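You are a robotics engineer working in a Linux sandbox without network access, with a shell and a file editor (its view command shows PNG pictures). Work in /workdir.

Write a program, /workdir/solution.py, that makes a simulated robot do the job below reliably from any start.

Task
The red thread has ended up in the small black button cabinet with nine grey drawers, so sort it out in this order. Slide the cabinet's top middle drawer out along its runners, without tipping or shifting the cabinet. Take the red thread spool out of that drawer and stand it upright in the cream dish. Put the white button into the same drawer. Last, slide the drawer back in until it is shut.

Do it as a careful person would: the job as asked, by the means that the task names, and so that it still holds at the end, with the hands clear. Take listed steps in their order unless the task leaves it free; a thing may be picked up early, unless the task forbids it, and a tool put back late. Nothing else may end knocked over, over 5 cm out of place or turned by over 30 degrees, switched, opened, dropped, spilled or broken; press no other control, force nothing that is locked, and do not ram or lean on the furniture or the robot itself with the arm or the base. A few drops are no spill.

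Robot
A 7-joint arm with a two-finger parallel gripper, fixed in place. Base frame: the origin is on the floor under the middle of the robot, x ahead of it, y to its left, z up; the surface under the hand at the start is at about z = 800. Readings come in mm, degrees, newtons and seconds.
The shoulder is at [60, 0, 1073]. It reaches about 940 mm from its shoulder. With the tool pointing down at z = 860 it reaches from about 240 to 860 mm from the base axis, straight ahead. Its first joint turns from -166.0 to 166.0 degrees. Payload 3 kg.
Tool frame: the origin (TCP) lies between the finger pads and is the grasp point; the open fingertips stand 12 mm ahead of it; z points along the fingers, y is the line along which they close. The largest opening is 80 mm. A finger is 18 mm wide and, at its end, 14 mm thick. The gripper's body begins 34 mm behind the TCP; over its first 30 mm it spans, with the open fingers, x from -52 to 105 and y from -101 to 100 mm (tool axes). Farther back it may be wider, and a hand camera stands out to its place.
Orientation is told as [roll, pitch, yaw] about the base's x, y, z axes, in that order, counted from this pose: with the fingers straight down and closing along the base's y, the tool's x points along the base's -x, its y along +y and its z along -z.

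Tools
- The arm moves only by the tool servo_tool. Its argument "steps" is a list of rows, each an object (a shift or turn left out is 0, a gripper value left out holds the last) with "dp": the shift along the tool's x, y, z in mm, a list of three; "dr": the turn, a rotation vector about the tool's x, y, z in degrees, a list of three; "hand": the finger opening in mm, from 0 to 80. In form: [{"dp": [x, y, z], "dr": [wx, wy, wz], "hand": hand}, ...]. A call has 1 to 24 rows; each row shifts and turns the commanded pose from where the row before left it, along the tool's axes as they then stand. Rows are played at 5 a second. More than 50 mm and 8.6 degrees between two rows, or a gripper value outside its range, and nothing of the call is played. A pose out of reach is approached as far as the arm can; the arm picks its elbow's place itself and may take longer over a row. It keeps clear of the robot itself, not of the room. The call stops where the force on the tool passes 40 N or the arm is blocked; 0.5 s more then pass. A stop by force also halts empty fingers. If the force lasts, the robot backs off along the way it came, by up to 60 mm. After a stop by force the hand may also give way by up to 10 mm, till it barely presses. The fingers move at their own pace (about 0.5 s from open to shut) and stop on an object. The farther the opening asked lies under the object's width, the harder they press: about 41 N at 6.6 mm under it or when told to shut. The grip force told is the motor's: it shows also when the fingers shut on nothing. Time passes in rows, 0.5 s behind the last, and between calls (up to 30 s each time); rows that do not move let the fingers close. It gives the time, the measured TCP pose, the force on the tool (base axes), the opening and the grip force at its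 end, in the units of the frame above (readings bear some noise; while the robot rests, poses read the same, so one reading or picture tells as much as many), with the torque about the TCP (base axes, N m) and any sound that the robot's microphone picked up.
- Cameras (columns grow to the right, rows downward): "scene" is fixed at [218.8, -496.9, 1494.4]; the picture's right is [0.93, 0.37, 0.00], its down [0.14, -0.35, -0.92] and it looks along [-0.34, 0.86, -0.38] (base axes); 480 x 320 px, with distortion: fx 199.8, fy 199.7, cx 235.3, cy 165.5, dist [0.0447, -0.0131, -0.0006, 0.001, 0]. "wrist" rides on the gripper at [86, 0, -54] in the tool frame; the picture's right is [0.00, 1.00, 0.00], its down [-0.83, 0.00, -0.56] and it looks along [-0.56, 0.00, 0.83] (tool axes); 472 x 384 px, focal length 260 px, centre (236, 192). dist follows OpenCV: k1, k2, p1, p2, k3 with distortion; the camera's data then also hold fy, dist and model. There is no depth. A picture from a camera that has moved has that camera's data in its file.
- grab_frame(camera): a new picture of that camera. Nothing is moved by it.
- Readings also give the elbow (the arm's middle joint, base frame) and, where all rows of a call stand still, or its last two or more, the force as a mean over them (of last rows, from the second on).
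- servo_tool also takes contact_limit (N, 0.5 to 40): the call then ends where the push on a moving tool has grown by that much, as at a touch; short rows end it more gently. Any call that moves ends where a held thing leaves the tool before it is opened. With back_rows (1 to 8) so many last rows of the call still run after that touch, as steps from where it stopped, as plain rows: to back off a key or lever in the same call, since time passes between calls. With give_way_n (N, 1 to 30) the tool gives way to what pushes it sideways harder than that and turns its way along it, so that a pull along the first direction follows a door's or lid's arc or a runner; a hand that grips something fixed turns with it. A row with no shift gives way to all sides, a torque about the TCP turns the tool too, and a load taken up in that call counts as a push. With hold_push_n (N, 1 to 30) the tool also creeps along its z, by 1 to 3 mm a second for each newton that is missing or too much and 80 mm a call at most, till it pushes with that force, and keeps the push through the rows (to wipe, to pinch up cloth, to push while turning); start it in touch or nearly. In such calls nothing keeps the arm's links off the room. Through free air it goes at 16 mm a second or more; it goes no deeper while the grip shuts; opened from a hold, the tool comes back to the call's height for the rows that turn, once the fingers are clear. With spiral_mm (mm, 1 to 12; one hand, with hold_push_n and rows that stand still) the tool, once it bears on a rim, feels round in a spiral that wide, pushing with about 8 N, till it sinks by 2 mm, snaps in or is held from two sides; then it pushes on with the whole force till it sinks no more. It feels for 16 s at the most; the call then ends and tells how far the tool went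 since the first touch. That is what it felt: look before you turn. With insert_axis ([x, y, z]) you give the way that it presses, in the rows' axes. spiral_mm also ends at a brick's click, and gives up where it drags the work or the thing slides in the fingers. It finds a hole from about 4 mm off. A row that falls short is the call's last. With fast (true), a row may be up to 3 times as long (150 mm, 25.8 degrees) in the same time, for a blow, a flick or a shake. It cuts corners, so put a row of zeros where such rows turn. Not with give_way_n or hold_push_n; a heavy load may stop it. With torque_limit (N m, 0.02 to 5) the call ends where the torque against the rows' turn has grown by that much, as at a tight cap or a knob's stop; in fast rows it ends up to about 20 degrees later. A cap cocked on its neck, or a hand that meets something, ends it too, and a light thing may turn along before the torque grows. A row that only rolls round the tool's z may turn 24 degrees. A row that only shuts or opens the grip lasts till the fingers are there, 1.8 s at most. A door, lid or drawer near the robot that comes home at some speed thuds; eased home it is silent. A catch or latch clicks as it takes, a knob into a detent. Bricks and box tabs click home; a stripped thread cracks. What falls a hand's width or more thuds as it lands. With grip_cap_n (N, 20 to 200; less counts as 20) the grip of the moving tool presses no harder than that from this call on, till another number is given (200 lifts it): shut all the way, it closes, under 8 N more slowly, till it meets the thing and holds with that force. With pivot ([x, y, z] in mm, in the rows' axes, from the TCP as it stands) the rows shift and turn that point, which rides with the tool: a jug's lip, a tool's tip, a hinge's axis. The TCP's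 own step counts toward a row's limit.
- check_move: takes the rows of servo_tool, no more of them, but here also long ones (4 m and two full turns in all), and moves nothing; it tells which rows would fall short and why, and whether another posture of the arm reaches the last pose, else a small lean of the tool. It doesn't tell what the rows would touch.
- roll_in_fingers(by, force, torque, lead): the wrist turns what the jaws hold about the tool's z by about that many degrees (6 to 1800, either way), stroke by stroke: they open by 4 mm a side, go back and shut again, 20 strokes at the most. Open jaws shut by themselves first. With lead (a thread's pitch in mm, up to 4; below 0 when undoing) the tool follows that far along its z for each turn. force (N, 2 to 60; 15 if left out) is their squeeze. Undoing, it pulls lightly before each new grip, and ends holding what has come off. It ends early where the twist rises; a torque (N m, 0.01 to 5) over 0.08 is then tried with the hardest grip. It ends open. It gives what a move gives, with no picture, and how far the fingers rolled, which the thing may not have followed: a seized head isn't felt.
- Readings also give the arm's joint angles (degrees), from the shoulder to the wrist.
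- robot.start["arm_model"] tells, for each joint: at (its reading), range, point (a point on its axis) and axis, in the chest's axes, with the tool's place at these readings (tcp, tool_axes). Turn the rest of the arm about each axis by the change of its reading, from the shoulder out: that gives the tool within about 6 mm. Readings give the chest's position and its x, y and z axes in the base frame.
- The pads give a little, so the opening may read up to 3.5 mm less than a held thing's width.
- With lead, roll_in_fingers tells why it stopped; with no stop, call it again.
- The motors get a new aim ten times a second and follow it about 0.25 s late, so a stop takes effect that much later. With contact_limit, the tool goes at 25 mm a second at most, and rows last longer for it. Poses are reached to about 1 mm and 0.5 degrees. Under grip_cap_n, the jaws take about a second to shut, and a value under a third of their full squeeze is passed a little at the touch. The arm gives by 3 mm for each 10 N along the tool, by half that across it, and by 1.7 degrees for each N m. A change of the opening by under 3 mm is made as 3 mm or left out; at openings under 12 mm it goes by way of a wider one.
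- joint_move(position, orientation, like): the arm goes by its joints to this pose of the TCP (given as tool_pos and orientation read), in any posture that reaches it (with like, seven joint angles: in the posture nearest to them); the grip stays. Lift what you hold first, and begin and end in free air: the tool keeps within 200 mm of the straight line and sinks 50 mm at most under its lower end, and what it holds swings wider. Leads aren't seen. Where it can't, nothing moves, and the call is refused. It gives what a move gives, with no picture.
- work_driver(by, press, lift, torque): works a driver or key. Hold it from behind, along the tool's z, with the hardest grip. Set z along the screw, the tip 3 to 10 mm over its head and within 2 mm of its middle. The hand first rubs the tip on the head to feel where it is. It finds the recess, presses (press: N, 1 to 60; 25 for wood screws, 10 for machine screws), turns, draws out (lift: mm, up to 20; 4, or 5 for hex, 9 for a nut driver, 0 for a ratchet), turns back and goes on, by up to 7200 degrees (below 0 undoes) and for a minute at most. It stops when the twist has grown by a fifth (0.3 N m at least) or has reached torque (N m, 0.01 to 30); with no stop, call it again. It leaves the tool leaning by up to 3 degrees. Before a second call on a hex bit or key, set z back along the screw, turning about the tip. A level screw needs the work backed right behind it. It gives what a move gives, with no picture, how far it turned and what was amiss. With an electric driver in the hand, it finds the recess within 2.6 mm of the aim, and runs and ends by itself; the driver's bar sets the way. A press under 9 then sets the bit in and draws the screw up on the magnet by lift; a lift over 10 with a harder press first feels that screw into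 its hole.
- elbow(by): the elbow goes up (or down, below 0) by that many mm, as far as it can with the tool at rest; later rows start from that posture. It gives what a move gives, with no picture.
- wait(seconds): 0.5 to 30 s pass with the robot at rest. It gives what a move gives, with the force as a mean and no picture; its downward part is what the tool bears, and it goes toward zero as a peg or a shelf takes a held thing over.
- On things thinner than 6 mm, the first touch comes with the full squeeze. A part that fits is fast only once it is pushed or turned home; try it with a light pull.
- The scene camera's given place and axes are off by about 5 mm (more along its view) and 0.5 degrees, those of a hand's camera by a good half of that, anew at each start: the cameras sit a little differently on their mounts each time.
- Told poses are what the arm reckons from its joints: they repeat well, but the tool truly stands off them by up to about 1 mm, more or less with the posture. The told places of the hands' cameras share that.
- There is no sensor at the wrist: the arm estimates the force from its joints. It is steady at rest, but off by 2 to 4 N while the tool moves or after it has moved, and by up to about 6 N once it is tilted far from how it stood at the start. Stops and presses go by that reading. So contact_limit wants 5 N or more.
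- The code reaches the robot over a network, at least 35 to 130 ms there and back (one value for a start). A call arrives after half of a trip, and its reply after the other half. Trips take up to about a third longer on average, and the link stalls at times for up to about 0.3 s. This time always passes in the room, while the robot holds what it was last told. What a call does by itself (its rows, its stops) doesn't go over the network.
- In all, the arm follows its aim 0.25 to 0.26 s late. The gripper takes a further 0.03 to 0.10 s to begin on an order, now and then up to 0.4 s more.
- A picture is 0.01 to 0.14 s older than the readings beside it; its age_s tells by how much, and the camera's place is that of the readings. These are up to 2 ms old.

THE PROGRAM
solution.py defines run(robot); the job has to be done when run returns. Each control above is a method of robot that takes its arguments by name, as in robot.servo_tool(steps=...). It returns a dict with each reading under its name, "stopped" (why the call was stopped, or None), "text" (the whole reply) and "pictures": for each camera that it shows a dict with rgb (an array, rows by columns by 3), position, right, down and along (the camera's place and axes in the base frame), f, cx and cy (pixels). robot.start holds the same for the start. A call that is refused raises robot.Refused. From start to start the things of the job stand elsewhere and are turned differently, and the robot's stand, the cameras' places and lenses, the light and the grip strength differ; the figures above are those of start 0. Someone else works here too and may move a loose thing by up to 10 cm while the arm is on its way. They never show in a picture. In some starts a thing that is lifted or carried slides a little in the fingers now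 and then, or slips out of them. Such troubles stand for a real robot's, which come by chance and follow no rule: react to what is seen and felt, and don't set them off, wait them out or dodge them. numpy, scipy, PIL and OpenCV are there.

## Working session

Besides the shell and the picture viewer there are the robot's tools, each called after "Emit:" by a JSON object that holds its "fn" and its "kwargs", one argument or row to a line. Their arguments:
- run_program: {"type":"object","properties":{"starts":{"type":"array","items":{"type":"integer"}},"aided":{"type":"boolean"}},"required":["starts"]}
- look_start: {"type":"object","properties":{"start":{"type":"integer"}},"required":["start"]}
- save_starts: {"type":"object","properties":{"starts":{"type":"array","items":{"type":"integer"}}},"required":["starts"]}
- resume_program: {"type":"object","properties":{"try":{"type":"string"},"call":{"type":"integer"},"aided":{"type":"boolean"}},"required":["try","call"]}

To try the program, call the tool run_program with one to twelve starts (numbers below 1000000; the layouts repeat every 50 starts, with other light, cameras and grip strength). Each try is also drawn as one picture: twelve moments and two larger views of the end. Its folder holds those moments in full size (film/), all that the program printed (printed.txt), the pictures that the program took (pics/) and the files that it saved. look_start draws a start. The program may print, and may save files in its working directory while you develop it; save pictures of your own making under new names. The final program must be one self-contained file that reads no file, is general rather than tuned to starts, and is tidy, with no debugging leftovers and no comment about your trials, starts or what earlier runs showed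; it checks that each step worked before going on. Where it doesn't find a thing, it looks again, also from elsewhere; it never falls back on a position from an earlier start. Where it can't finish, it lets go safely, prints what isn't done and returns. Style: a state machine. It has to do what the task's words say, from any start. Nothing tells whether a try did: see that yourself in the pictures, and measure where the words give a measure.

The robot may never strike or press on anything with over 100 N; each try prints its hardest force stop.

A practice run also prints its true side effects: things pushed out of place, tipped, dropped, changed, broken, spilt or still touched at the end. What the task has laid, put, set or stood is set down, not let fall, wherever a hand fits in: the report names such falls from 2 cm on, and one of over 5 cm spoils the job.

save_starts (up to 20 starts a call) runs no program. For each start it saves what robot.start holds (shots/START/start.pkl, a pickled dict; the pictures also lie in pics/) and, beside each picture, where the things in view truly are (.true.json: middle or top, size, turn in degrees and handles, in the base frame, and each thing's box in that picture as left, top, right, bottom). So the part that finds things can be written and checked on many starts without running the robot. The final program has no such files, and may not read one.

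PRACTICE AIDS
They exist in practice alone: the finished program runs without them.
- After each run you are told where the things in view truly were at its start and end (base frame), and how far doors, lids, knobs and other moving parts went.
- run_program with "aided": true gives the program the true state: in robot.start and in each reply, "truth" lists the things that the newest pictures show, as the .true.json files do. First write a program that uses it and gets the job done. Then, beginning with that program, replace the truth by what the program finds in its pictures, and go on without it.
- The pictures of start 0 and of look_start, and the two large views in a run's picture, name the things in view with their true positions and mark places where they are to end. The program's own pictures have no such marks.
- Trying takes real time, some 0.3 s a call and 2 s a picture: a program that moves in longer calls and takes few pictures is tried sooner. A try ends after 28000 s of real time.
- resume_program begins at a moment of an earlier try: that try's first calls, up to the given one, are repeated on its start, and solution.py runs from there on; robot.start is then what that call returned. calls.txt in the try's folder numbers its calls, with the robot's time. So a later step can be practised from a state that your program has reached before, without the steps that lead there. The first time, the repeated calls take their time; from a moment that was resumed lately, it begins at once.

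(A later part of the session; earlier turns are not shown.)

```bash
cd /workdir && cat dev/src/c_things.py
```

```text
def measure_drawer(view, cabinet):
    """How far the top middle drawer is out, or None: by its front when nearly shut, else by its rim."""
    def fitted(edges, guess):
        (out,), _, count = fit_edges(view, lambda v: placed(edges, cabinet.world(-v[0] * EY), cabinet.axes),
                                     [guess], [10], (4, 2), weakest=0.08)
        return out, count / len(edges)

    out, share = fitted(front_edges(COLUMNS[1], ROWS[2]), 0.0)
    if share > 0.72:
        return max(out, 0.0)
    inner, wall = FRONT_HALF_WIDTH - DRAWER_WALL, DRAWER_WALL
    rim = line_edge((-inner, wall, DRAWER_RIM), (inner, wall, DRAWER_RIM), -EY, 12)

    def rating(out):
        sides = [line_edge((s * inner, wall, DRAWER_RIM), (s * inner, min(out, 45), DRAWER_RIM), s * EX) for s in (-1, 1)]
        edges = placed(np.vstack([rim] + sides), cabinet.world(-out * EY), cabinet.axes)
        rise = edge_profiles(view, edges, 1.5)[3].max(1)
        return rise[:12].clip(0.01, 0.6).prod() ** (1 / 12) * (0.08 + np.median(rise[12:]).clip(0, 0.2))

    guess = max(np.arange(4.5, DRAWER_TRAVEL + 3, 1.5), key=rating)
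    out, share = fitted(rim, guess)
    return out if share > 0.7 and rating(guess) > 0.02 else None


def level_map(centre, reach, cell, axes=np.eye(3)):
    steps = np.arange(-reach, reach + cell / 2, cell)
    return centre + grid(steps, steps, (0,)).reshape(len(steps), len(steps), 3) @ axes.T


def find_disc(view, around, reach, radius, band, faintest):
    """The middle of the best pale disc of that radius, level with and near the given point, or None."""
    points = level_map(around, reach + radius + band, band / 2)
    tone = np.where(view.shows(points), np.log(view.read(view.pale, view.project(points)) + 10), np.nan)
    contrasts = []
    for way in disc_edge(2 / band, 16)[:, 0, :2]:
        inside, outside = (np.roll(tone, np.round(-r * way).astype(int), (0, 1)) for r in (radius - band, radius + band))
        contrasts.append(np.clip(inside - outside, -0.5, 0.9))
    contrasts = np.sort(np.nan_to_num(contrasts, nan=0.1), 0)
    rating = np.where(np.linalg.norm(points - around, axis=2) <= reach, contrasts[1:12].mean(0), -1)
    outline = disc_edge(radius)
    for _ in range(4):
        best = np.unravel_index(np.argmax(rating), rating.shape)
        if rating[best] < faintest:
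            break
        (x, y, size), share, count = fit_edges(view, lambda v: placed(outline, (v[0], v[1], around[2]), v[2] * np.eye(3)),
                                               (*points[best][:2], 1.0), (band, band, 0.05), (5, 3, 2.5), weakest=0.06)
        if share > 0.6 and count >= 18 and abs(size - 1) < 0.12:
            return vec(x, y, around[2])
        rating[np.linalg.norm(points - points[best], axis=2) < radius] = -1
    return None


def spool_parts(origin, rays, spool):
    """Which of these rays meet the spool's thread first, and which one of its flanges."""
    height, climb = (origin - spool.centre) @ spool.axis, rays @ spool.axis + 1e-9
    offset, flat = origin - spool.centre - height * spool.axis, rays - np.outer(climb, spool.axis)
    a, b = np.sum(flat ** 2, 1), flat @ offset

    def distance(radius, low, high):
        square = b ** 2 - a * (offset @ offset - radius ** 2)
        root, ends = np.sqrt(np.maximum(square, 0)), ((low - height) / climb, (high - height) / climb)
        near, far = np.maximum((-b - root) / a, np.minimum(*ends)), np.minimum((root - b) / a, np.maximum(*ends))
        return np.where((square > 0) & (near < far), near, np.inf)

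    end, neck = SPOOL_HEIGHT / 2, SPOOL_HEIGHT / 2 - FLANGE
    thread = distance(THREAD_RADIUS, -neck, neck)
    flange = np.minimum(distance(SPOOL_RADIUS, neck, end), distance(SPOOL_RADIUS, -end, -neck))
    return thread < flange, flange < thread


def redness(view):
    """How much redder than its surroundings each pixel is, from -1 (not) to 1 (clearly)."""
    rgb = cv2.GaussianBlur(view.rgb, (0, 0), 0.7) + 6
    ratio = np.log(rgb[..., 0] / rgb[..., 1:].max(2))
    around = cv2.medianBlur((np.clip(ratio, 0, 0.45) * 255).astype(np.uint8), 71) / np.float32(255)
    return np.clip((ratio - around - 0.38) / 0.15, -1, 1)


class SpoolPatch:
    """The part of a picture round a point, to hold spool poses against."""

    def __init__(self, view, red, point):
        size = 36 * view.focal / ((point - view.position) @ view.axes[2])
        span = np.linspace(-size, size, 70)
        pixels = (view.project(point) + grid(span, span))[None]
        self.origin, self.rays = view.position, view.ray(pixels[0])
        self.free, self.colours = view.read(view.free, pixels)[0] > 0, view.read(view.rgb, pixels)[0]
        self.red = np.maximum(view.read(red, pixels)[0], np.where(self.free, -1, 0))

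    def fit(self, model, guesses):
        def misfit(values):
            return -self.red[spool_parts(self.origin, self.rays, model(values))[0]].sum()

        start = np.asarray(min(guesses, key=misfit), float)
        simplex = start + np.vstack([0 * start, 2 * np.eye(len(start))])
        return model(minimize(misfit, start, method="Nelder-Mead",
                              options={"initial_simplex": simplex, "xatol": 0.15, "fatol": 2}).x)

    def agreement(self, spool):
        """The overlap of the red with the spool's thread, from 0 to 1; 0 where its flanges aren't pale."""
        thread, flange = spool_parts(self.origin, self.rays, spool)
        both, flange = thread & (self.red > 0), flange & self.free
        if both.sum() < 20 or not flange.any():
            return 0.0
        if np.quantile(self.colours[flange].min(1), 0.6) < 0.65 * np.median(self.colours[both, 0]):
            return 0.0
        return both.sum() / np.sum((thread & self.free) | (self.red > 0))


def find_spool(view, floors):
    """The spool, standing or lying on one of these floors, or None. A standing one is placed by its flange."""
    red, rated = redness(view), [(0.55, None)]
    count, _, stats, middles = cv2.connectedComponentsWithStats((red > 0).astype(np.uint8))
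    for blob, (middle, reach) in itertools.product(range(1, count), floors):
        x, y, z = spot = view.at_height(middles[blob], middle[2] + SPOOL_RADIUS)
        area = stats[blob, cv2.CC_STAT_AREA] * ((spot - view.position) @ view.axes[2] / view.focal) ** 2
        if not 30 < area < 1600 or np.linalg.norm((spot - middle)[:2]) > reach:
            continue
        patch, offsets = SpoolPatch(view, red, spot), (0, -4, 4, -8, 8)
        lying = patch.fit(lambda v: Spool(vec(v[0], v[1], z), turn("z", 5 * v[2])[:, 0]), grid((x,), (y,), range(0, 36, 3)))
        standing = patch.fit(lambda v: Spool(vec(*v, middle[2] + SPOOL_HEIGHT / 2), EZ), vec(x, y) + grid(offsets, offsets))
        rated += [(patch.agreement(spool), spool) for spool in (lying, standing)]
        rise = (SPOOL_HEIGHT / 2 - 2.5) * EZ
        flange = find_disc(view, standing.centre + rise, 12, SPOOL_RADIUS, 3, 0.15)
        if flange is not None:
            rated.append((patch.agreement(Spool(flange - rise, EZ)) + 0.45, Spool(flange - rise, EZ)))
    return max(rated, key=lambda pair: pair[0])[1]


def find_held_spool(view, expected):
    """The spool's place in tool axes, starting from where it is expected between the fingers, or None."""
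    def model(v):
        centre, axis = expected.centre + vec(v[0], 0, v[1]), turn("y", 3 * v[2]) @ expected.axis
        return Spool(view.tcp + view.tool @ centre, view.tool @ axis)

    patch = SpoolPatch(view, redness(view), model((0, 0, 0)).centre)
    spool = patch.fit(model, grid(*[(0, -5, 5)] * 3))
    return Spool((spool.centre - view.tcp) @ view.tool, spool.axis @ view.tool) if patch.agreement(spool) > 0.7 else None


def map_surface(view, cabinet):
    """The bare spots of the top in front of the cabinet, each with its room, and boxes round baskets."""
    cell = 2.5
    points = level_map(cabinet.world((0, -150, 0)), 350, cell, cabinet.axes)
    local = cabinet.local(points)
    body = cabinet.world(grid((-CABINET_HALF, CABINET_HALF), (0, CABINET_DEPTH), (0, CABINET_HEIGHT)))
    seen = view.without(body).shows(points)
    red, green, blue = np.log(cv2.GaussianBlur(view.read(view.rgb, view.project(points)), (0, 0), 1.2) + 6).transpose(2, 0, 1)
    before = seen & (np.abs(local[..., 0]) < CABINET_HALF) & (local[..., 1] > -220)
    warmth, yellow, light = (part - np.median(part[before]) for part in (red - green, green - blue, green))
    bare = seen & (np.abs(warmth) < 0.13) & (np.abs(yellow) < 0.12) & (np.abs(light) < 0.6)
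    bare = cv2.medianBlur(bare.astype(np.uint8), 5)
    room = cv2.distanceTransform(bare, cv2.DIST_L2, 5) * cell
    spots = np.concatenate([points, room[..., None]], 2)[::8, ::8].reshape(-1, 4)

    wicker = cv2.morphologyEx((seen & (yellow > 0.17) & (light < 0.3)).astype(np.uint8), cv2.MORPH_CLOSE, np.ones((7, 7)))
    count, labels = cv2.connectedComponents(cv2.morphologyEx(wicker, cv2.MORPH_OPEN, np.ones((9, 9))))
    baskets = []
    for foot in (local[labels == k] for k in range(1, count)):
        if len(foot) * cell ** 2 > 5000:
            baskets.append((foot.min(0) - BASKET_FLARE, foot.max(0) + vec(BASKET_FLARE, BASKET_FLARE, BASKET_HEIGHT)))
    return spots[spots[:, 3] > 20], baskets
```

```bash
cd /workdir && cat dev/src/d_arm.py dev/src/e_plan.py
```

```text
# ---------------------------------------------------------------- the arm

def twist(start, end):
    return Rotation.from_matrix(start.T @ end).as_rotvec(degrees=True)


def between(start, end, step, swing):
    """Poses from start (left out) to end, at most step mm and swing degrees apart."""
    shift, spin = end.point - start.point, twist(start.tool, end.tool)
    count = int(np.ceil(max(np.linalg.norm(shift) / step, np.linalg.norm(spin) / swing, 1e-6)))
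    return [Pose(start.point + share * shift, start.tool @ Rotation.from_rotvec(share * spin, degrees=True).as_matrix())
            for share in np.arange(1, count + 1) / count]


class Linkage:
    """The arm's joints, to foresee the postures that a move leads through."""

    def __init__(self, start):
        model, chest, axes = start["arm_model"], vec(*start["chest position"]), np.array(start["chest axes"])
        self.at, self.range = vec(*model["at"]), np.array(model["range"]) + (4, -4)
        self.range[3, 1], self.range[4] = 165, (-120, 120)  # the elbow stays off the body, the wrist doesn't flip
        self.points, self.axes = chest + model["point"] @ axes, unit(model["axis"] @ axes)
        self.pose = Pose(chest + model["tcp"] @ axes, (model["tool_axes"] @ axes).T)

    def frames(self, joints):
        """A point and the axis of each joint, and the tool's pose."""
        spin, shift, points, axes = np.eye(3), np.zeros(3), [], []
        turns = Rotation.from_rotvec(self.axes * (joints - self.at)[:, None], degrees=True).as_matrix()
        for point, axis, joint in zip(self.points, self.axes, turns):
            points.append(spin @ point + shift)
            axes.append(spin @ axis)
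            spin, shift = spin @ joint, shift + spin @ (point - joint @ point)
        return np.array(points), np.array(axes), Pose(spin @ self.pose.point + shift, spin @ self.pose.tool)

    def step(self, joints, goal):
        """The nearest joints that give a pose close by, or None where the arm would not get there."""
        for _ in range(4):
            points, axes, pose = self.frames(joints)
            miss = np.concatenate([(goal.point - pose.point) / 300, np.radians(pose.tool @ twist(pose.tool, goal.tool))])
            if np.linalg.norm(miss) < 0.003:
                return joints if np.all((joints > self.range[:, 0]) & (joints < self.range[:, 1])) else None
            rates = np.hstack([np.cross(axes, pose.point - points) / 300, axes])
            joints = joints + np.degrees(rates @ np.linalg.solve(rates.T @ rates + 1e-3 * np.eye(6), miss))
        return None

    def forearm(self, joints):
        """Balls that cover the forearm and the wrist joints: their middles and radii."""
        points, axes, _ = self.frames(joints)
        aside, back, radii = vec((0, 0, 52), (45, 0, 56), (82, 0, 56), (90, 60, 38), (90, 120, 38), (0, 220, 62), (0, 300, 62)).T
        return points[5] + np.outer(aside, axes[5]) - np.outer(back, axes[4]), radii


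class Arm:
    """Keeps the commanded pose and the newest readings, and turns poses into rows."""

    def __init__(self, robot):
        self.robot, self.linkage = robot, Linkage(robot.start)
        self.mount_errors = []
        self.note(robot.start)
        self.pose = self.actual
        self.view_of(robot.start, calibrate=True)

    def note(self, reply):
        self.actual = Pose(vec(*reply["tool_pos"]), turn("xyz", reply["orientation"]) @ FINGERS_DOWN)
        self.joints, self.opening = vec(*reply["joint angles"]), reply["opening"]

    def play(self, poses, openings, **limits):
        """Plays one row for each pose. False if the robot stopped or fell short on the way."""
        for first in range(0, len(poses), 24):
            rows = []
            for pose, opening in list(zip(poses, openings))[first:first + 24]:
                rows.append({"dp": ((pose.point - self.pose.point) @ self.pose.tool).tolist(),
                             "dr": twist(self.pose.tool, pose.tool).tolist()})
                if opening is not None:
                    rows[-1]["hand"] = float(opening)
                self.pose = pose
            reply = self.robot.servo_tool(steps=rows, **limits)
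            self.note(reply)
            if reply["stopped"] or "out of reach" in reply["text"]:
                self.pose = self.actual
                return False
        return True

    def go(self, point, tool=None, opening=None, step=45.0, **limits):
        poses = between(self.pose, Pose(point, self.pose.tool if tool is None else tool), step, 8.0)
        return self.play(poses, [opening] * len(poses), **limits)

    def shift(self, by, **options):
        return self.go(self.pose.point + by, **options)

    def feel(self, point, step=10.0):
        """Moves slowly to the point. False if something is touched first."""
        return self.go(point, step=step, contact_limit=TOUCH)

    def grip(self, opening):
        self.play([self.pose], [opening])
        return self.opening

    def swing(self, pose):
        """Goes through free air to the pose, in the plain posture with the elbow up."""
        angles = Rotation.from_matrix(pose.tool @ FINGERS_DOWN).as_euler("xyz", degrees=True)
        azimuth = bearing(pose.point - self.linkage.points[0])
        like = [azimuth, -25, 0, 120, 0, 90, (azimuth - angles[2] + 225) % 360 - 225]
        self.note(self.robot.joint_move(position=pose.point.tolist(), orientation=angles.tolist(), like=like))
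        self.pose = self.actual

    def raise_elbow(self):
        self.note(self.robot.elbow(by=100))

    def view_of(self, reply, calibrate=False):
        picture = reply["pictures"]["wrist"]
        if calibrate:
            error = find_mount_error(View(picture, *self.actual, self.opening, np.zeros(3)))
            self.mount_errors += [] if error is None else [error]
        return View(picture, *self.actual, self.opening, np.median(self.mount_errors or [np.zeros(3)], 0))

    def look(self):
        return self.view_of(self.robot.grab_frame(camera="wrist"), self.opening > 60 and len(self.mount_errors) < 7)


# ---------------------------------------------------------------- planning

def skin(low, high, spacing=5.0):
    """Points all over the surface of a box."""
    points = grid(*[np.linspace(a, b, int(np.ceil((b - a) / spacing)) + 1) for a, b in zip(low, high)])
    return points[np.any((points == low) | (points == high), 1)]


HAND = np.vstack([skin((-20, -102, -105), (20, 102, -34)), skin((-30, -102, -160), (30, -30, -45)),
                  skin((-52, -16, -80), (-30, 16, -41)),
                  skin((-23, -13, -23), (0, 13, 0)) @ turn("y", -34).T + (96, 0, -48),
                  skin((0, -6, -6), (68, 6, 6)) @ turn("y", -17).T + (20, 0, -92)])
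WRIST, WRIST_RADIUS = np.outer(np.arange(-130, -250, -12), EZ), 46.0
PAD = skin((-9, 0, -5), (9, 14.5, 12))
SHANK = np.vstack([skin((-10, 8, -15), (10, 21.5, -5)), skin((-10.5, 8, -34), (10.5, 26, -15))])
HEADINGS = np.union1d(np.arange(-45, 31, 5), np.arange(-135, 136, 15))
DISH_WALL = np.linspace((DISH_FLAT + 3, DISH_FLOOR), (DISH_RADIUS - 1, DISH_HEIGHT), 8) - (0, DISH_FLOOR)


def spool_outline(spool):
    """Points on the rims of the spool's flanges."""
    side = unit(np.cross(spool.axis, min(np.eye(3), key=lambda axis: abs(axis @ spool.axis))))
    rim = disc_edge(SPOOL_RADIUS, 16)[:, 0] @ np.array([side, np.cross(spool.axis, side), spool.axis])
    return np.vstack([spool.centre + end * SPOOL_HEIGHT / 2 * spool.axis + rim for end in (-1, 1)])


@dataclass
class Scene:
    """What is known of the things: boxes are in the cabinet's axes, all else is in the base frame."""
    cabinet: Cabinet
    drawer: float = 0.0
    dish: np.ndarray = None
    button: np.ndarray = None
    spool: Spool = None
    spots: np.ndarray = None
    baskets: list = field(default_factory=list)

    def furniture(self):
        """Boxes round the cabinet, the drawer, its handle and the baskets."""
        handle = ROWS[2] + HANDLE_RISE
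        return [((-CABINET_HALF, 0, 0), (CABINET_HALF, CABINET_DEPTH, CABINET_HEIGHT)),
                ((-FRONT_HALF_WIDTH, -self.drawer, ROWS[2] - FRONT_HALF_HEIGHT), (FRONT_HALF_WIDTH, 0, DRAWER_RIM)),
                ((-HANDLE_HALF, -self.drawer - HANDLE_OUT, handle - 5), (HANDLE_HALF, -self.drawer, handle + 5)),
                *self.baskets]

    def boxes(self):
        """All that the hand keeps clear of, but for the dish."""
        width = COLUMNS[2] + HANDLE_HALF
        boxes = [((-999, -999, -99), (999, 999, 0)), ((-999, CABINET_DEPTH + 30, 0), (999, 999, 999))]
        boxes += [((-width, -HANDLE_OUT, row + HANDLE_RISE - 5), (width, 0, row + HANDLE_RISE + 5)) for row in ROWS]
        if self.spool is not None:
            outline = self.cabinet.local(spool_outline(self.spool))
            boxes.append((outline.min(0), outline.max(0)))
        if self.button is not None:
            half = vec(BUTTON_RADIUS, BUTTON_RADIUS, BUTTON_HEIGHT / 2)
            boxes.append((self.cabinet.local(self.button) - half, self.cabinet.local(self.button) + half))
        return np.array(boxes + self.furniture(), np.float32)

    def corners(self, box):
        return self.cabinet.world(grid(*zip(*box)))


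class Planner:
    """Finds poses and ways on which the arm, the hand and its load keep clear of the scene."""

    def __init__(self, arm, scene, opening, load=NOTHING):
        def both(finger):
            return [(finger + opening / 2 * EY) * (1, side, 1) for side in (-1, 1)]

        self.arm, self.scene, self.boxes = arm, scene, scene.boxes()
        self.hand, self.tips = np.vstack([HAND] + both(SHANK)), np.vstack([load] + both(PAD))

    def gap(self, points, radii=0.0):
        """The least gap between the scene and balls round these points."""
        local = self.scene.cabinet.local(points).T.astype(np.float32, order="C")
        outside = np.maximum(np.maximum(self.boxes[:, 0, :, None] - local, local - self.boxes[:, 1, :, None]), 0)
        squares = np.sum(outside ** 2, 1).min(0)
        if self.scene.dish is not None:
            x, y, z = (points - self.scene.dish).T
            to_wall = (np.hypot(x, y) - DISH_WALL[:, :1]) ** 2 + (z - DISH_WALL[:, 1:]) ** 2
            squares = np.minimum(squares, to_wall.min(0))
        return np.min(np.sqrt(squares) - radii)

    def room(self, pose, landing=False):
        """The hand's gap at a pose. In a landing the pads and the load are meant to touch and are left out."""
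        hand = self.hand if landing else np.vstack([self.hand, self.tips])
        return min(self.gap(pose.point + hand @ pose.tool.T), self.gap(pose.point + WRIST @ pose.tool.T, WRIST_RADIUS))

    def is_clear(self, way, least, landing=False):
        poses = [pose for start, end in zip(way, way[1:]) for pose in between(start, end, 15, 4)]
        return all(self.room(pose, landing) >= least(pose.point) for pose in poses[::4] + poses[2::4] + poses[1::2])

    def can_follow(self, way, mind_forearm=True):
        """Whether the arm gets along the way from its present posture without jerks, its forearm clear."""
        joints, linkage = self.arm.joints, self.arm.linkage
        least = min(FOREARM_GAP, self.gap(*linkage.forearm(joints)) - 3)
        for start, end in zip(way, way[1:]):
            for pose in between(start, end, 20, 5):
                before, joints = joints, linkage.step(joints, pose)
                if joints is None or np.abs(joints - before).max() > 30:
                    return False
                if mind_forearm and self.gap(*linkage.forearm(joints)) < least:
                    return False
        return self.gap(*linkage.forearm(joints)) >= least

    def way_to(self, goal, need, then=(), climb=np.inf):
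        """The shortest of some plain ways to the goal that keeps this gap and from whose end the arm can go on."""
        start, cabinet = self.arm.pose, self.scene.cabinet
        ends = [(pose.point, self.room(pose) - 1) for pose in (start, goal)]

        def least(point):
            return min(need, *(room + 0.1 * np.linalg.norm(point - end) for end, room in ends))

        def ways_out(pose):
            if cabinet.local(pose.point)[2] > CABINET_HEIGHT:
                return [[pose]]
            outs = [backed(pose, 90)] + [Pose(pose.point - by * cabinet.axes[:, 1], pose.tool) for by in (60, 130)]
            return [[pose]] + [[pose, out] for out in outs if self.is_clear([pose, out], least)]

        def raised(pose):
            height = min(max(start.point[2], goal.point[2]) + climb, cabinet.foot[2] + FREE_HEIGHT)
            return Pose(vec(*pose.point[:2], max(height, pose.point[2])), aim(bearing(pose.tool[:, 1]) - 90, 0))

        ways = [leave + middle + arrive[::-1] for leave, arrive in itertools.product(ways_out(start), ways_out(goal))
                for middle in ([], [raised(leave[-1])], [raised(arrive[-1])], [raised(leave[-1]), raised(arrive[-1])])]
        ways.sort(key=lambda way: sum(40 + np.linalg.norm(a.point - b.point) for a, b in zip(way, way[1:])))
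        return next((way[1:] for way in ways if self.is_clear(way, least) and self.can_follow(way + list(then))), None)

    def landing(self, poses, needs=NEEDS):
        """The first of these poses that has room and can be reached, and the way to its stand-off; or None."""
        def may_do(pose, need):
            above = Pose(vec(*pose.point[:2], pose.point[2] + 250), pose.tool)
            return (self.room(pose, landing=True) >= need
                    and self.is_clear([pose, backed(pose, STAND_OFF)], lambda _: need, landing=True)
                    and any(self.can_follow([self.arm.pose, *via, pose], False) for via in ([], [above], [backed(pose, 150)])))

        low_down = self.scene.cabinet.local(self.arm.pose.point)[2] < CABINET_HEIGHT
        for need, climb in itertools.product(needs, (40, np.inf) if low_down else (np.inf,)):
            for pose in itertools.islice((pose for pose in poses if may_do(pose, need)), 12):
                way = self.way_to(backed(pose, STAND_OFF), need + 2, [pose], climb)
                if way:
                    return pose, way
        return None

    def poses(self, holds, places):
        """Poses that bring a hold's point to a place, at any heading; early holds and places come first."""
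        rated = []
        for (rank, hold), (order, place) in itertools.product(enumerate(holds), enumerate(places)):
            outward = bearing(place - self.arm.linkage.points[0])
            for heading in self.scene.cabinet.facing + HEADINGS:
                tool, askew = aim(heading, hold.tilt), abs((heading - outward + 180) % 360 - 180)
                rated.append((12 * rank + 4 * order + askew / 3, Pose(place - tool @ hold.point, tool)))
        return [pose for _, pose in sorted(rated, key=lambda pair: pair[0])]
```

```bash
cd /workdir && cat dev/src/f_job.py
```

```text
# ---------------------------------------------------------------- the job

# Where the hand looks from: its place in the cabinet's axes, its heading from straight on, its tilt.
OVERVIEW, DRAWER_VIEW = ((0, -185, 350), 0, -8), ((0, -45, 310), 0, 0)
VIEWPOINTS = (OVERVIEW, ((-110, -190, 300), -25, -5), ((130, -190, 300), 20, -5), DRAWER_VIEW, ((0, -20, 370), 0, 10))
SHUT, AJAR, OPEN = 1.5, 44.0, 110.0
DEEPEST = 199.7  # the lowest that the tool gets in the drawer, with the hand's body just over its walls
PAD_MIDDLE = vec(0, 0, 3.5)
UPRIGHT = SPOOL_HEIGHT / 2 * EZ


class Trouble(Exception):
    """A step has not worked."""


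def require(condition, trouble):
    if not condition:
        raise Trouble(trouble)


def standing_hold(spool):
    """The hold at which a spool, given in tool axes, stands upright."""
    return Hold(np.degrees(np.arctan2(-spool.axis[0], -spool.axis[2])), spool.centre)


def button_holds(sideways=(0,)):
    """A leaning hand takes the button with the pads' lowest corners."""
    return [Hold(tilt, vec(6.5 * np.sign(tilt), y, 10.3)) for tilt in (0, 15, 20, 24, 28, 31, -15, -30) for y in sideways]


class Job:
    """A state machine: each state is a method that does one step and returns the next state."""

    def __init__(self, robot):
        self.arm = Arm(robot)
        self.scene = None
        self.held_spool = None
        self.held_button = None
        self.button_inside = False
        self.visits = Counter()

    def run(self):
        state, trouble = self.find_cabinet, "the steps did not lead on"
        while state is not None:
            self.visits[state.__name__] += 1
            if self.visits[state.__name__] > (40 if state == self.survey else 6) or self.visits[trouble] > 3:
                return self.give_up(trouble)
            try:
                state = state()
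            except (Trouble, self.arm.robot.Refused) as why:
                state, trouble = self.survey if self.scene else self.find_cabinet, str(why)
                self.visits[trouble] += 1
        print("Done: the spool stands in the dish, the white button is in the drawer, and the drawer is shut.")

    # ---- what is known

    @property
    def cabinet(self):
        return self.scene.cabinet

    def spool_in_drawer(self):
        if self.scene.spool is None:
            return False
        x, y, z = self.cabinet.local(self.scene.spool.centre)
        return abs(x) < FRONT_HALF_WIDTH and y < 0 and z > DRAWER_FLOOR

    def spool_in_dish(self):
        spool, dish = self.scene.spool, self.scene.dish
        return (spool is not None and dish is not None and spool.axis[2] > 0.9
                and np.linalg.norm(spool.centre - UPRIGHT - dish) < DISH_FLAT - 6)

    def load(self):
        if self.held_spool is not None:
            return spool_outline(self.held_spool)
        return NOTHING if self.held_button is None else self.held_button.point + skin((-11, -11, -5), (11, 11, 5))

    def holds_something(self):
        """Feels whether the load is still between the fingers, and forgets it if not."""
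        if not 10 < self.arm.opening < 32:
            self.held_spool = self.held_button = None
        return self.held_spool is not None or self.held_button is not None

    # ---- looking

    def look(self):
        """A new view, from which the cabinet's place is brought up to date where it shows."""
        view = self.arm.look()
        if self.holds_something():
            view = view.without(view.tcp + self.load() @ view.tool.T)
        cabinet, share = fit_cabinet(view.without(*map(self.scene.corners, self.scene.furniture()[1:2])),
                                     self.cabinet, (8, 8, 4, 3), (6, 4, 2))
        if share > 0.65:
            self.scene.cabinet = cabinet
        return view, share > 0.65

    def on_surface(self, view):
        return view.without(*map(self.scene.corners, self.scene.furniture()))

    def see_dish(self, view, around, reach):
        rise = vec(0, 0, DISH_HEIGHT - 2 - DISH_FLOOR)
        rim = find_disc(self.on_surface(view), vec(*around[:2], self.cabinet.foot[2] + DISH_FLOOR) + rise, reach, DISH_RADIUS, 5, 0.15)
        return None if rim is None else rim - rise

    def see_button(self, view, around, reach):
        scene = self.scene
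        others = [] if scene.spool is None else [spool_outline(scene.spool)]
        if scene.dish is not None:
            others.append(scene.dish + np.vstack([disc_edge(DISH_RADIUS + 2)[:, 0] + (DISH_HEIGHT - DISH_FLOOR) * EZ,
                                                  disc_edge(DISH_FLAT + 5)[:, 0] - DISH_FLOOR * EZ]))
        around = vec(*around[:2], self.cabinet.foot[2] + BUTTON_HEIGHT / 2)
        return find_disc(self.on_surface(view).without(*others), around, reach, BUTTON_RADIUS, 3.5, 0.3)

    def see_spool(self, view):
        """Looks for the spool on the surface or in the dish, then in the drawer, then on the cabinet."""
        scene, world = self.scene, self.cabinet.world
        spool = find_spool(self.on_surface(view), [Floor(world((0, -140, 0)), 340)])
        if spool is not None and scene.dish is not None and np.linalg.norm((spool.centre - scene.dish)[:2]) < DISH_RADIUS:
            spool = find_spool(self.on_surface(view), [Floor(scene.dish, DISH_RADIUS)])
        if spool is None and scene.drawer > AJAR:
            spool = find_spool(view, [Floor(world((0, -scene.drawer / 2, DRAWER_FLOOR)), 55)])
        return spool or find_spool(view, [Floor(world((0, CABINET_DEPTH / 2, CABINET_HEIGHT)), CABINET_HALF)])

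    def see_button_inside(self, view):
        middle = self.cabinet.world((0, -self.scene.drawer / 2, DRAWER_FLOOR + BUTTON_HEIGHT / 2))
        return find_disc(view, middle, 50, BUTTON_RADIUS, 3.5, 0.3) is not None

    # ---- moving

    def planner(self, opening, load=None, **changes):
        return Planner(self.arm, replace(self.scene, **changes), opening, self.load() if load is None else load)

    def follow(self, way, opening=None):
        for pose in way:
            require(self.arm.go(*pose, opening=opening), "the arm was stopped on its way")

    def travel(self, goal, opening):
        """Goes to a pose in the open. An empty hand takes this opening on the way."""
        opening = None if self.holds_something() else opening
        planner = self.planner(max(opening or 0, self.arm.opening))
        way = next(filter(None, (planner.way_to(goal, need + 2) for need in NEEDS)), None)
        if way is None:
            self.arm.go(*backed(self.arm.pose, 40))
            self.arm.shift(max(FREE_HEIGHT - self.cabinet.local(self.arm.pose.point)[2], 0) * EZ, step=20)
            self.arm.swing(goal)
        self.follow(way or [goal], opening)

    def travel_to_viewpoint(self, point, heading, tilt):
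        self.travel(Pose(self.cabinet.world(point), aim(self.cabinet.facing + heading, tilt)), 80)

    def touch_down(self, pose):
        """Goes in from the stand-off and creeps down till it touches. Gives how far over the pose that was."""
        self.follow([backed(pose._replace(point=pose.point + 8 * EZ), 25)])
        for height, step in ((8, 10), (4, 2), (-11, 0.7)):
            if not self.arm.feel(pose.point + height * EZ, step):
                return self.arm.actual.point[2] - pose.point[2]
        raise Trouble("no surface was felt")

    def back_out(self):
        self.arm.shift(6 * EZ)
        self.arm.go(*backed(self.arm.pose, STAND_OFF - 5), step=20)

    def let_go(self, opening):
        self.arm.grip(opening)
        self.held_spool = self.held_button = None
        self.arm.go(*backed(self.arm.pose, STAND_OFF), step=20)

    def grip_handle(self):
        def pose():
            point = (0, -self.scene.drawer - 16, ROWS[2] + HANDLE_RISE)
            return Pose(self.cabinet.world(point), aim(self.cabinet.facing, 35))

        self.travel(backed(pose(), STAND_OFF), 68)
        self.look()
        self.follow([backed(pose(), 28)])
        require(self.arm.feel(pose().point), "the way to the handle is blocked")
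        if not 50 < self.arm.grip(0) < 60:
            self.let_go(68)
            raise Trouble("the fingers missed the handle")

    def push_drawer(self, to):
        """Eases the drawer in by its handle, bearing down on it so that the light cabinet stays put."""
        self.grip_handle()
        inward = self.cabinet.axes[:, 1]
        way = self.scene.drawer - to
        self.arm.shift(-2 * EZ)
        if self.arm.shift(max(way - 7, 0) * inward - 3.5 * EZ, step=4.5):
            self.arm.shift(min(way, 7) * inward, step=0.7)
        self.scene.drawer = max(to, 0)
        self.let_go(68)

    def free_spots(self, near):
        """Bare spots of the surface, away from its edge and from all things, the nearest first."""
        spots = self.scene.spots[self.scene.spots[:, 3] > 38, :3]
        if self.scene.dish is not None:
            spots = spots[np.linalg.norm(spots - self.scene.dish, axis=1) > DISH_RADIUS + 35]
        return spots[np.argsort(np.linalg.norm(spots - near, axis=1))]

    def dish_landing(self, held, needs=NEEDS):
        middle = self.scene.dish + UPRIGHT
        places = [middle] + [middle + 10 * turn("z", self.cabinet.facing + angle) @ EX for angle in (180, 135, 225, 90, 270)]
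        planner = self.planner(40, spool_outline(held), spool=None)
        return planner.landing(planner.poses([standing_hold(held)], places), needs)

    def button_landing(self, button, needs=NEEDS, **changes):
        """The opening, the pose and the way for taking the button, if need be off the fingers' middle; or None."""
        for opening, sideways in ((34, (0,)), (60, (-13, 13)), (80, (-24, 24))):
            planner = self.planner(opening, NOTHING, button=None, **changes)
            landing = planner.landing(planner.poses(button_holds(sideways), [button]), needs)
            if landing:
                return (opening, *landing)
        return None

    def button_stays_in_reach(self, button):
        """Whether the hand will get at a button there with the drawer out and the spool in the dish."""
        spool = Spool(self.scene.dish + UPRIGHT, EZ)
        return self.button_landing(button, NEEDS[:1], drawer=OPEN + 2, spool=spool) is not None

    # ---- states

    def find_cabinet(self):
        outward = np.clip(bearing(self.arm.actual.point), -60, 60)
        for azimuth, heading in ((outward, 25), (outward, 70), (outward, -25), (60, 30), (0, 0), (-60, -30)):
            point = turn("z", azimuth) @ vec(430, 0, SURFACE_GUESS + 490)
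            self.arm.swing(Pose(point, aim(azimuth + heading, 0)))
            cabinet = search_cabinet(self.arm.look())
            if cabinet is not None:
                self.scene = replace(self.scene, cabinet=cabinet) if self.scene else Scene(cabinet)
                return self.survey
        raise Trouble("the cabinet was not found")

    def survey(self):
        """Finds all things anew, from further viewpoints while one is missing."""
        scene, found = self.scene, Scene(self.scene.cabinet, drawer=None)
        for viewpoint in VIEWPOINTS:
            self.travel_to_viewpoint(*viewpoint)
            view, sees_cabinet = self.look()
            if viewpoint is OVERVIEW:
                if not sees_cabinet:
                    return self.find_cabinet
                if abs(self.arm.joints[2]) > 15:
                    self.arm.raise_elbow()
                scene.dish = scene.button = scene.spool = None
                scene.spots, baskets = map_surface(view, self.cabinet)
                scene.baskets = baskets or scene.baskets
            middle = self.cabinet.world((0, -140, 0))
            if found.drawer is None:
                found.drawer = measure_drawer(view, self.cabinet)
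                scene.drawer = scene.drawer if found.drawer is None else found.drawer
            if scene.dish is None:
                scene.dish = self.see_dish(view, middle, 260)
            if scene.spool is None and self.held_spool is None:
                scene.spool = self.see_spool(view)
            wants_button = self.held_button is None and not self.button_inside
            if scene.button is None and wants_button:
                scene.button = self.see_button(view, middle, 290)
            wants_spool = self.held_spool is None and self.visits["take_spool"] > 0
            if not (found.drawer is None or scene.dish is None or (wants_spool and scene.spool is None)
                    or (wants_button and scene.button is None)):
                return self.choose_step
        raise Trouble("a thing was not found")

    def choose_step(self):
        scene = self.scene
        self.visits["choose_step"] = 0
        if self.held_spool is not None:
            return self.stand_spool
        if self.held_button is not None:
            return self.put_button if self.spool_in_dish() and scene.drawer > OPEN - 12 else self.park_button
        if scene.spool is not None and not self.spool_in_drawer() and not self.spool_in_dish():
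            return self.pick_spool
        if self.spool_in_dish() and self.button_inside:
            return self.shut_drawer if scene.drawer > SHUT else None
        if scene.drawer < OPEN - 12:
            if not self.button_inside and self.visits["pick_button"] < 3 and not self.button_stays_in_reach(scene.button):
                return self.pick_button
            return self.pull_drawer if scene.drawer < AJAR - 8 else self.spread_drawer
        return self.pick_button if self.spool_in_dish() else self.take_spool

    def pull_drawer(self):
        """Draws the drawer ajar by its handle, bearing down on it so that the light cabinet stays put."""
        self.grip_handle()
        self.arm.shift(-4 * EZ)
        self.arm.shift((self.scene.drawer - AJAR) * self.cabinet.axes[:, 1], step=9)
        before, self.scene.drawer = self.cabinet, AJAR
        self.let_go(68)
        require(self.look()[1] and np.linalg.norm(self.cabinet.foot - before.foot) < 5, "the cabinet came along with the drawer")
        return self.spread_drawer

    def spread_drawer(self):
        """Opens the fingers between the cabinet's face and the drawer's front: neither tips nor drags the cabinet."""
        world, tool = self.cabinet.world, aim(self.cabinet.facing - 90, 0)
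        middle = max((DRAWER_WALL - self.scene.drawer) / 2, -21)
        self.travel(Pose(world((0, middle, 275)), tool), 0)
        require(self.arm.feel(world((0, middle, 236))), "the fingers did not get into the drawer")
        openings = np.linspace(0, OPEN - 34, 21)
        self.arm.play([Pose(world((0, -16.5 - opening / 2, 236)), tool) for opening in openings], openings)
        self.scene.drawer = self.arm.opening + 34
        self.let_go(max(self.arm.opening - 8, 0))
        return self.survey

    def take_spool(self):
        """Takes the spool out of the drawer from straight above, by its waist."""
        world, tool = self.cabinet.world, aim(self.cabinet.facing, 0)
        x, y, _ = self.cabinet.local(self.scene.spool.centre) if self.scene.spool else (0, -self.scene.drawer / 2, 0)
        self.travel(Pose(world((x, y, 265)), tool), 36)
        spool = self.see_spool(self.arm.look())
        self.scene.spool = spool
        require(self.spool_in_drawer() and spool.axis[2] > 0.9, "the spool does not stand in the drawer")
        x, y, _ = self.cabinet.local(spool.centre)
        self.follow([Pose(world((x, y, 240)), tool)])
        inside = self.arm.feel(world((x, y, 219)))
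        self.arm.grip(31)
        if inside:
            self.arm.feel(world((x, y, DEEPEST)), step=4)
        if self.cabinet.local(self.arm.actual.point)[2] < DEEPEST + 10 and 12 < self.arm.grip(0) < 30:
            self.held_spool = Spool((spool.centre - self.arm.actual.point) @ tool * (1, 0, 1), -EZ)
            self.scene.spool = None
        self.arm.go(world((x, y, 290)), step=15)
        require(self.holds_something(), "the spool was not gripped")
        return self.stand_spool

    def release_spool(self):
        place = self.arm.actual.point + self.arm.actual.tool @ self.held_spool.centre
        self.scene.spool = Spool(place, EZ)
        self.let_go(40)

    def stand_spool(self):
        """Stands the held spool in the dish; where the drawer is over the dish, it is put down for a new grip."""
        landing = self.dish_landing(self.held_spool, NEEDS if standing_hold(self.held_spool).tilt > 8 else NEEDS[:2])
        if landing is None:
            return self.park_spool
        pose, way = landing
        self.follow(way)
        dish = self.see_dish(self.look()[0], self.scene.dish, 130)
        require(dish is not None and np.linalg.norm(dish - self.scene.dish) < 7, "the dish has moved")
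        require(self.held_spool is not None, "the spool slipped out")
        height = self.touch_down(pose)
        if abs(height) > 4 and self.visits["stand_spool"] < 4:
            self.back_out()
            raise Trouble("the spool did not meet the floor of the dish")
        self.release_spool()
        return self.survey

    def park_spool(self):
        planner = self.planner(40)
        spots = self.free_spots(self.cabinet.world((0, -205, 0))) + UPRIGHT
        landing = planner.landing(planner.poses([standing_hold(self.held_spool)], spots))
        require(landing, "there is no place to put the spool down")
        self.follow(landing[1])
        self.touch_down(landing[0])
        self.release_spool()
        self.scene.spool = self.see_spool(self.arm.look())
        require(self.scene.spool is not None, "the spool is not where it was put")
        return self.pick_spool

    def pick_spool(self):
        """Takes the spool from the surface with the hand leaning as much as the way into the dish needs."""
        spool = self.scene.spool
        planner = self.planner(44, spool=None)
        require(spool.axis[2] > 0.9, "the spool lies")
        for need, tilt in itertools.product(NEEDS, (0, 15, 25, 35)):
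            up = EZ @ aim(0, tilt)
            held = Spool(PAD_MIDDLE - 1.5 * up, up)
            landing = self.dish_landing(held, [need]) and planner.landing(planner.poses([standing_hold(held)], [spool.centre]))
            if landing:
                break
        else:
            return self.make_room
        pose, way = landing
        self.follow(way, 44)
        view = self.arm.look()
        require(SpoolPatch(view, redness(view), spool.centre).agreement(spool) > 0.55, "the spool has moved")
        self.follow([backed(pose, 35)])
        require(self.arm.feel(pose.point), "the way to the spool is blocked")
        if not 12 < self.arm.grip(0) < 30:
            self.let_go(44)
            raise Trouble("the spool was not gripped")
        self.held_spool, self.scene.spool = held, None
        self.back_out()
        require(self.holds_something(), "the spool slipped out")
        return self.stand_spool

    def make_room(self):
        """Eases the drawer part way back where it bars the way to a thing below it."""
        require(self.scene.drawer > AJAR + 10, "the hand does not fit in where it is needed")
        self.push_drawer(AJAR)
        return self.survey

    def pick_button(self):
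        button = self.scene.button
        landing = self.button_landing(button)
        if landing is None:
            return self.make_room
        opening, pose, way = landing
        self.follow(way, opening)
        seen = self.see_button(self.look()[0], button, 20)
        require(seen is not None and np.linalg.norm(seen - button) < 7, "the button has moved")
        self.touch_down(pose._replace(point=pose.point + seen - button))
        self.arm.shift(0.5 * EZ)
        hold = Hold(np.degrees(np.arctan2(-pose.tool[2, 0], -pose.tool[2, 2])), (button - pose.point) @ pose.tool * (1, 0, 1))
        if not 17 < self.arm.grip(0) < 24:
            self.let_go(opening)
            raise Trouble("the button was not gripped")
        self.held_button, self.scene.button = hold, None
        self.back_out()
        require(self.holds_something(), "the button slipped out")
        return self.choose_step

    def park_button(self):
        """Moves the button out from under where the drawer will be."""
        planner, hold = self.planner(34), self.held_button
        spots = self.free_spots(self.arm.pose.point) + BUTTON_HEIGHT / 2 * EZ
        later = self.planner(34, NOTHING, drawer=OPEN + 2)
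        upright = aim(self.cabinet.facing, 0)
        spots = [spot for spot in spots if later.room(Pose(spot + 10 * EZ, upright), landing=True) > NEEDS[0] + 2]
        landing = planner.landing(planner.poses([hold], spots))
        require(landing, "there is no place to put the button down")
        self.follow(landing[1])
        self.touch_down(landing[0])
        self.let_go(34)
        return self.survey

    def put_button(self):
        """Lets the button go as deep in the drawer as the hand reaches."""
        above = self.cabinet.world((0, 46 - self.scene.drawer, 275))
        self.travel(Pose(above, aim(self.cabinet.facing, 0)), None)
        self.follow([Pose(above - 50 * EZ, self.arm.pose.tool)])
        self.arm.feel(above - (275 - DEEPEST - 4) * EZ)
        self.arm.feel(above - (275 - DEEPEST + 4) * EZ, step=2)
        require(self.holds_something(), "the button slipped out")
        self.let_go(27)
        self.travel_to_viewpoint(*DRAWER_VIEW)
        self.button_inside = self.see_button_inside(self.arm.look()) or True
        return self.survey

    def shut_drawer(self):
        self.push_drawer(-2.5)
        return self.survey

    def give_up(self, trouble):
        print(f"Not done, as {trouble}.")


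def run(robot):
    Job(robot).run()
```

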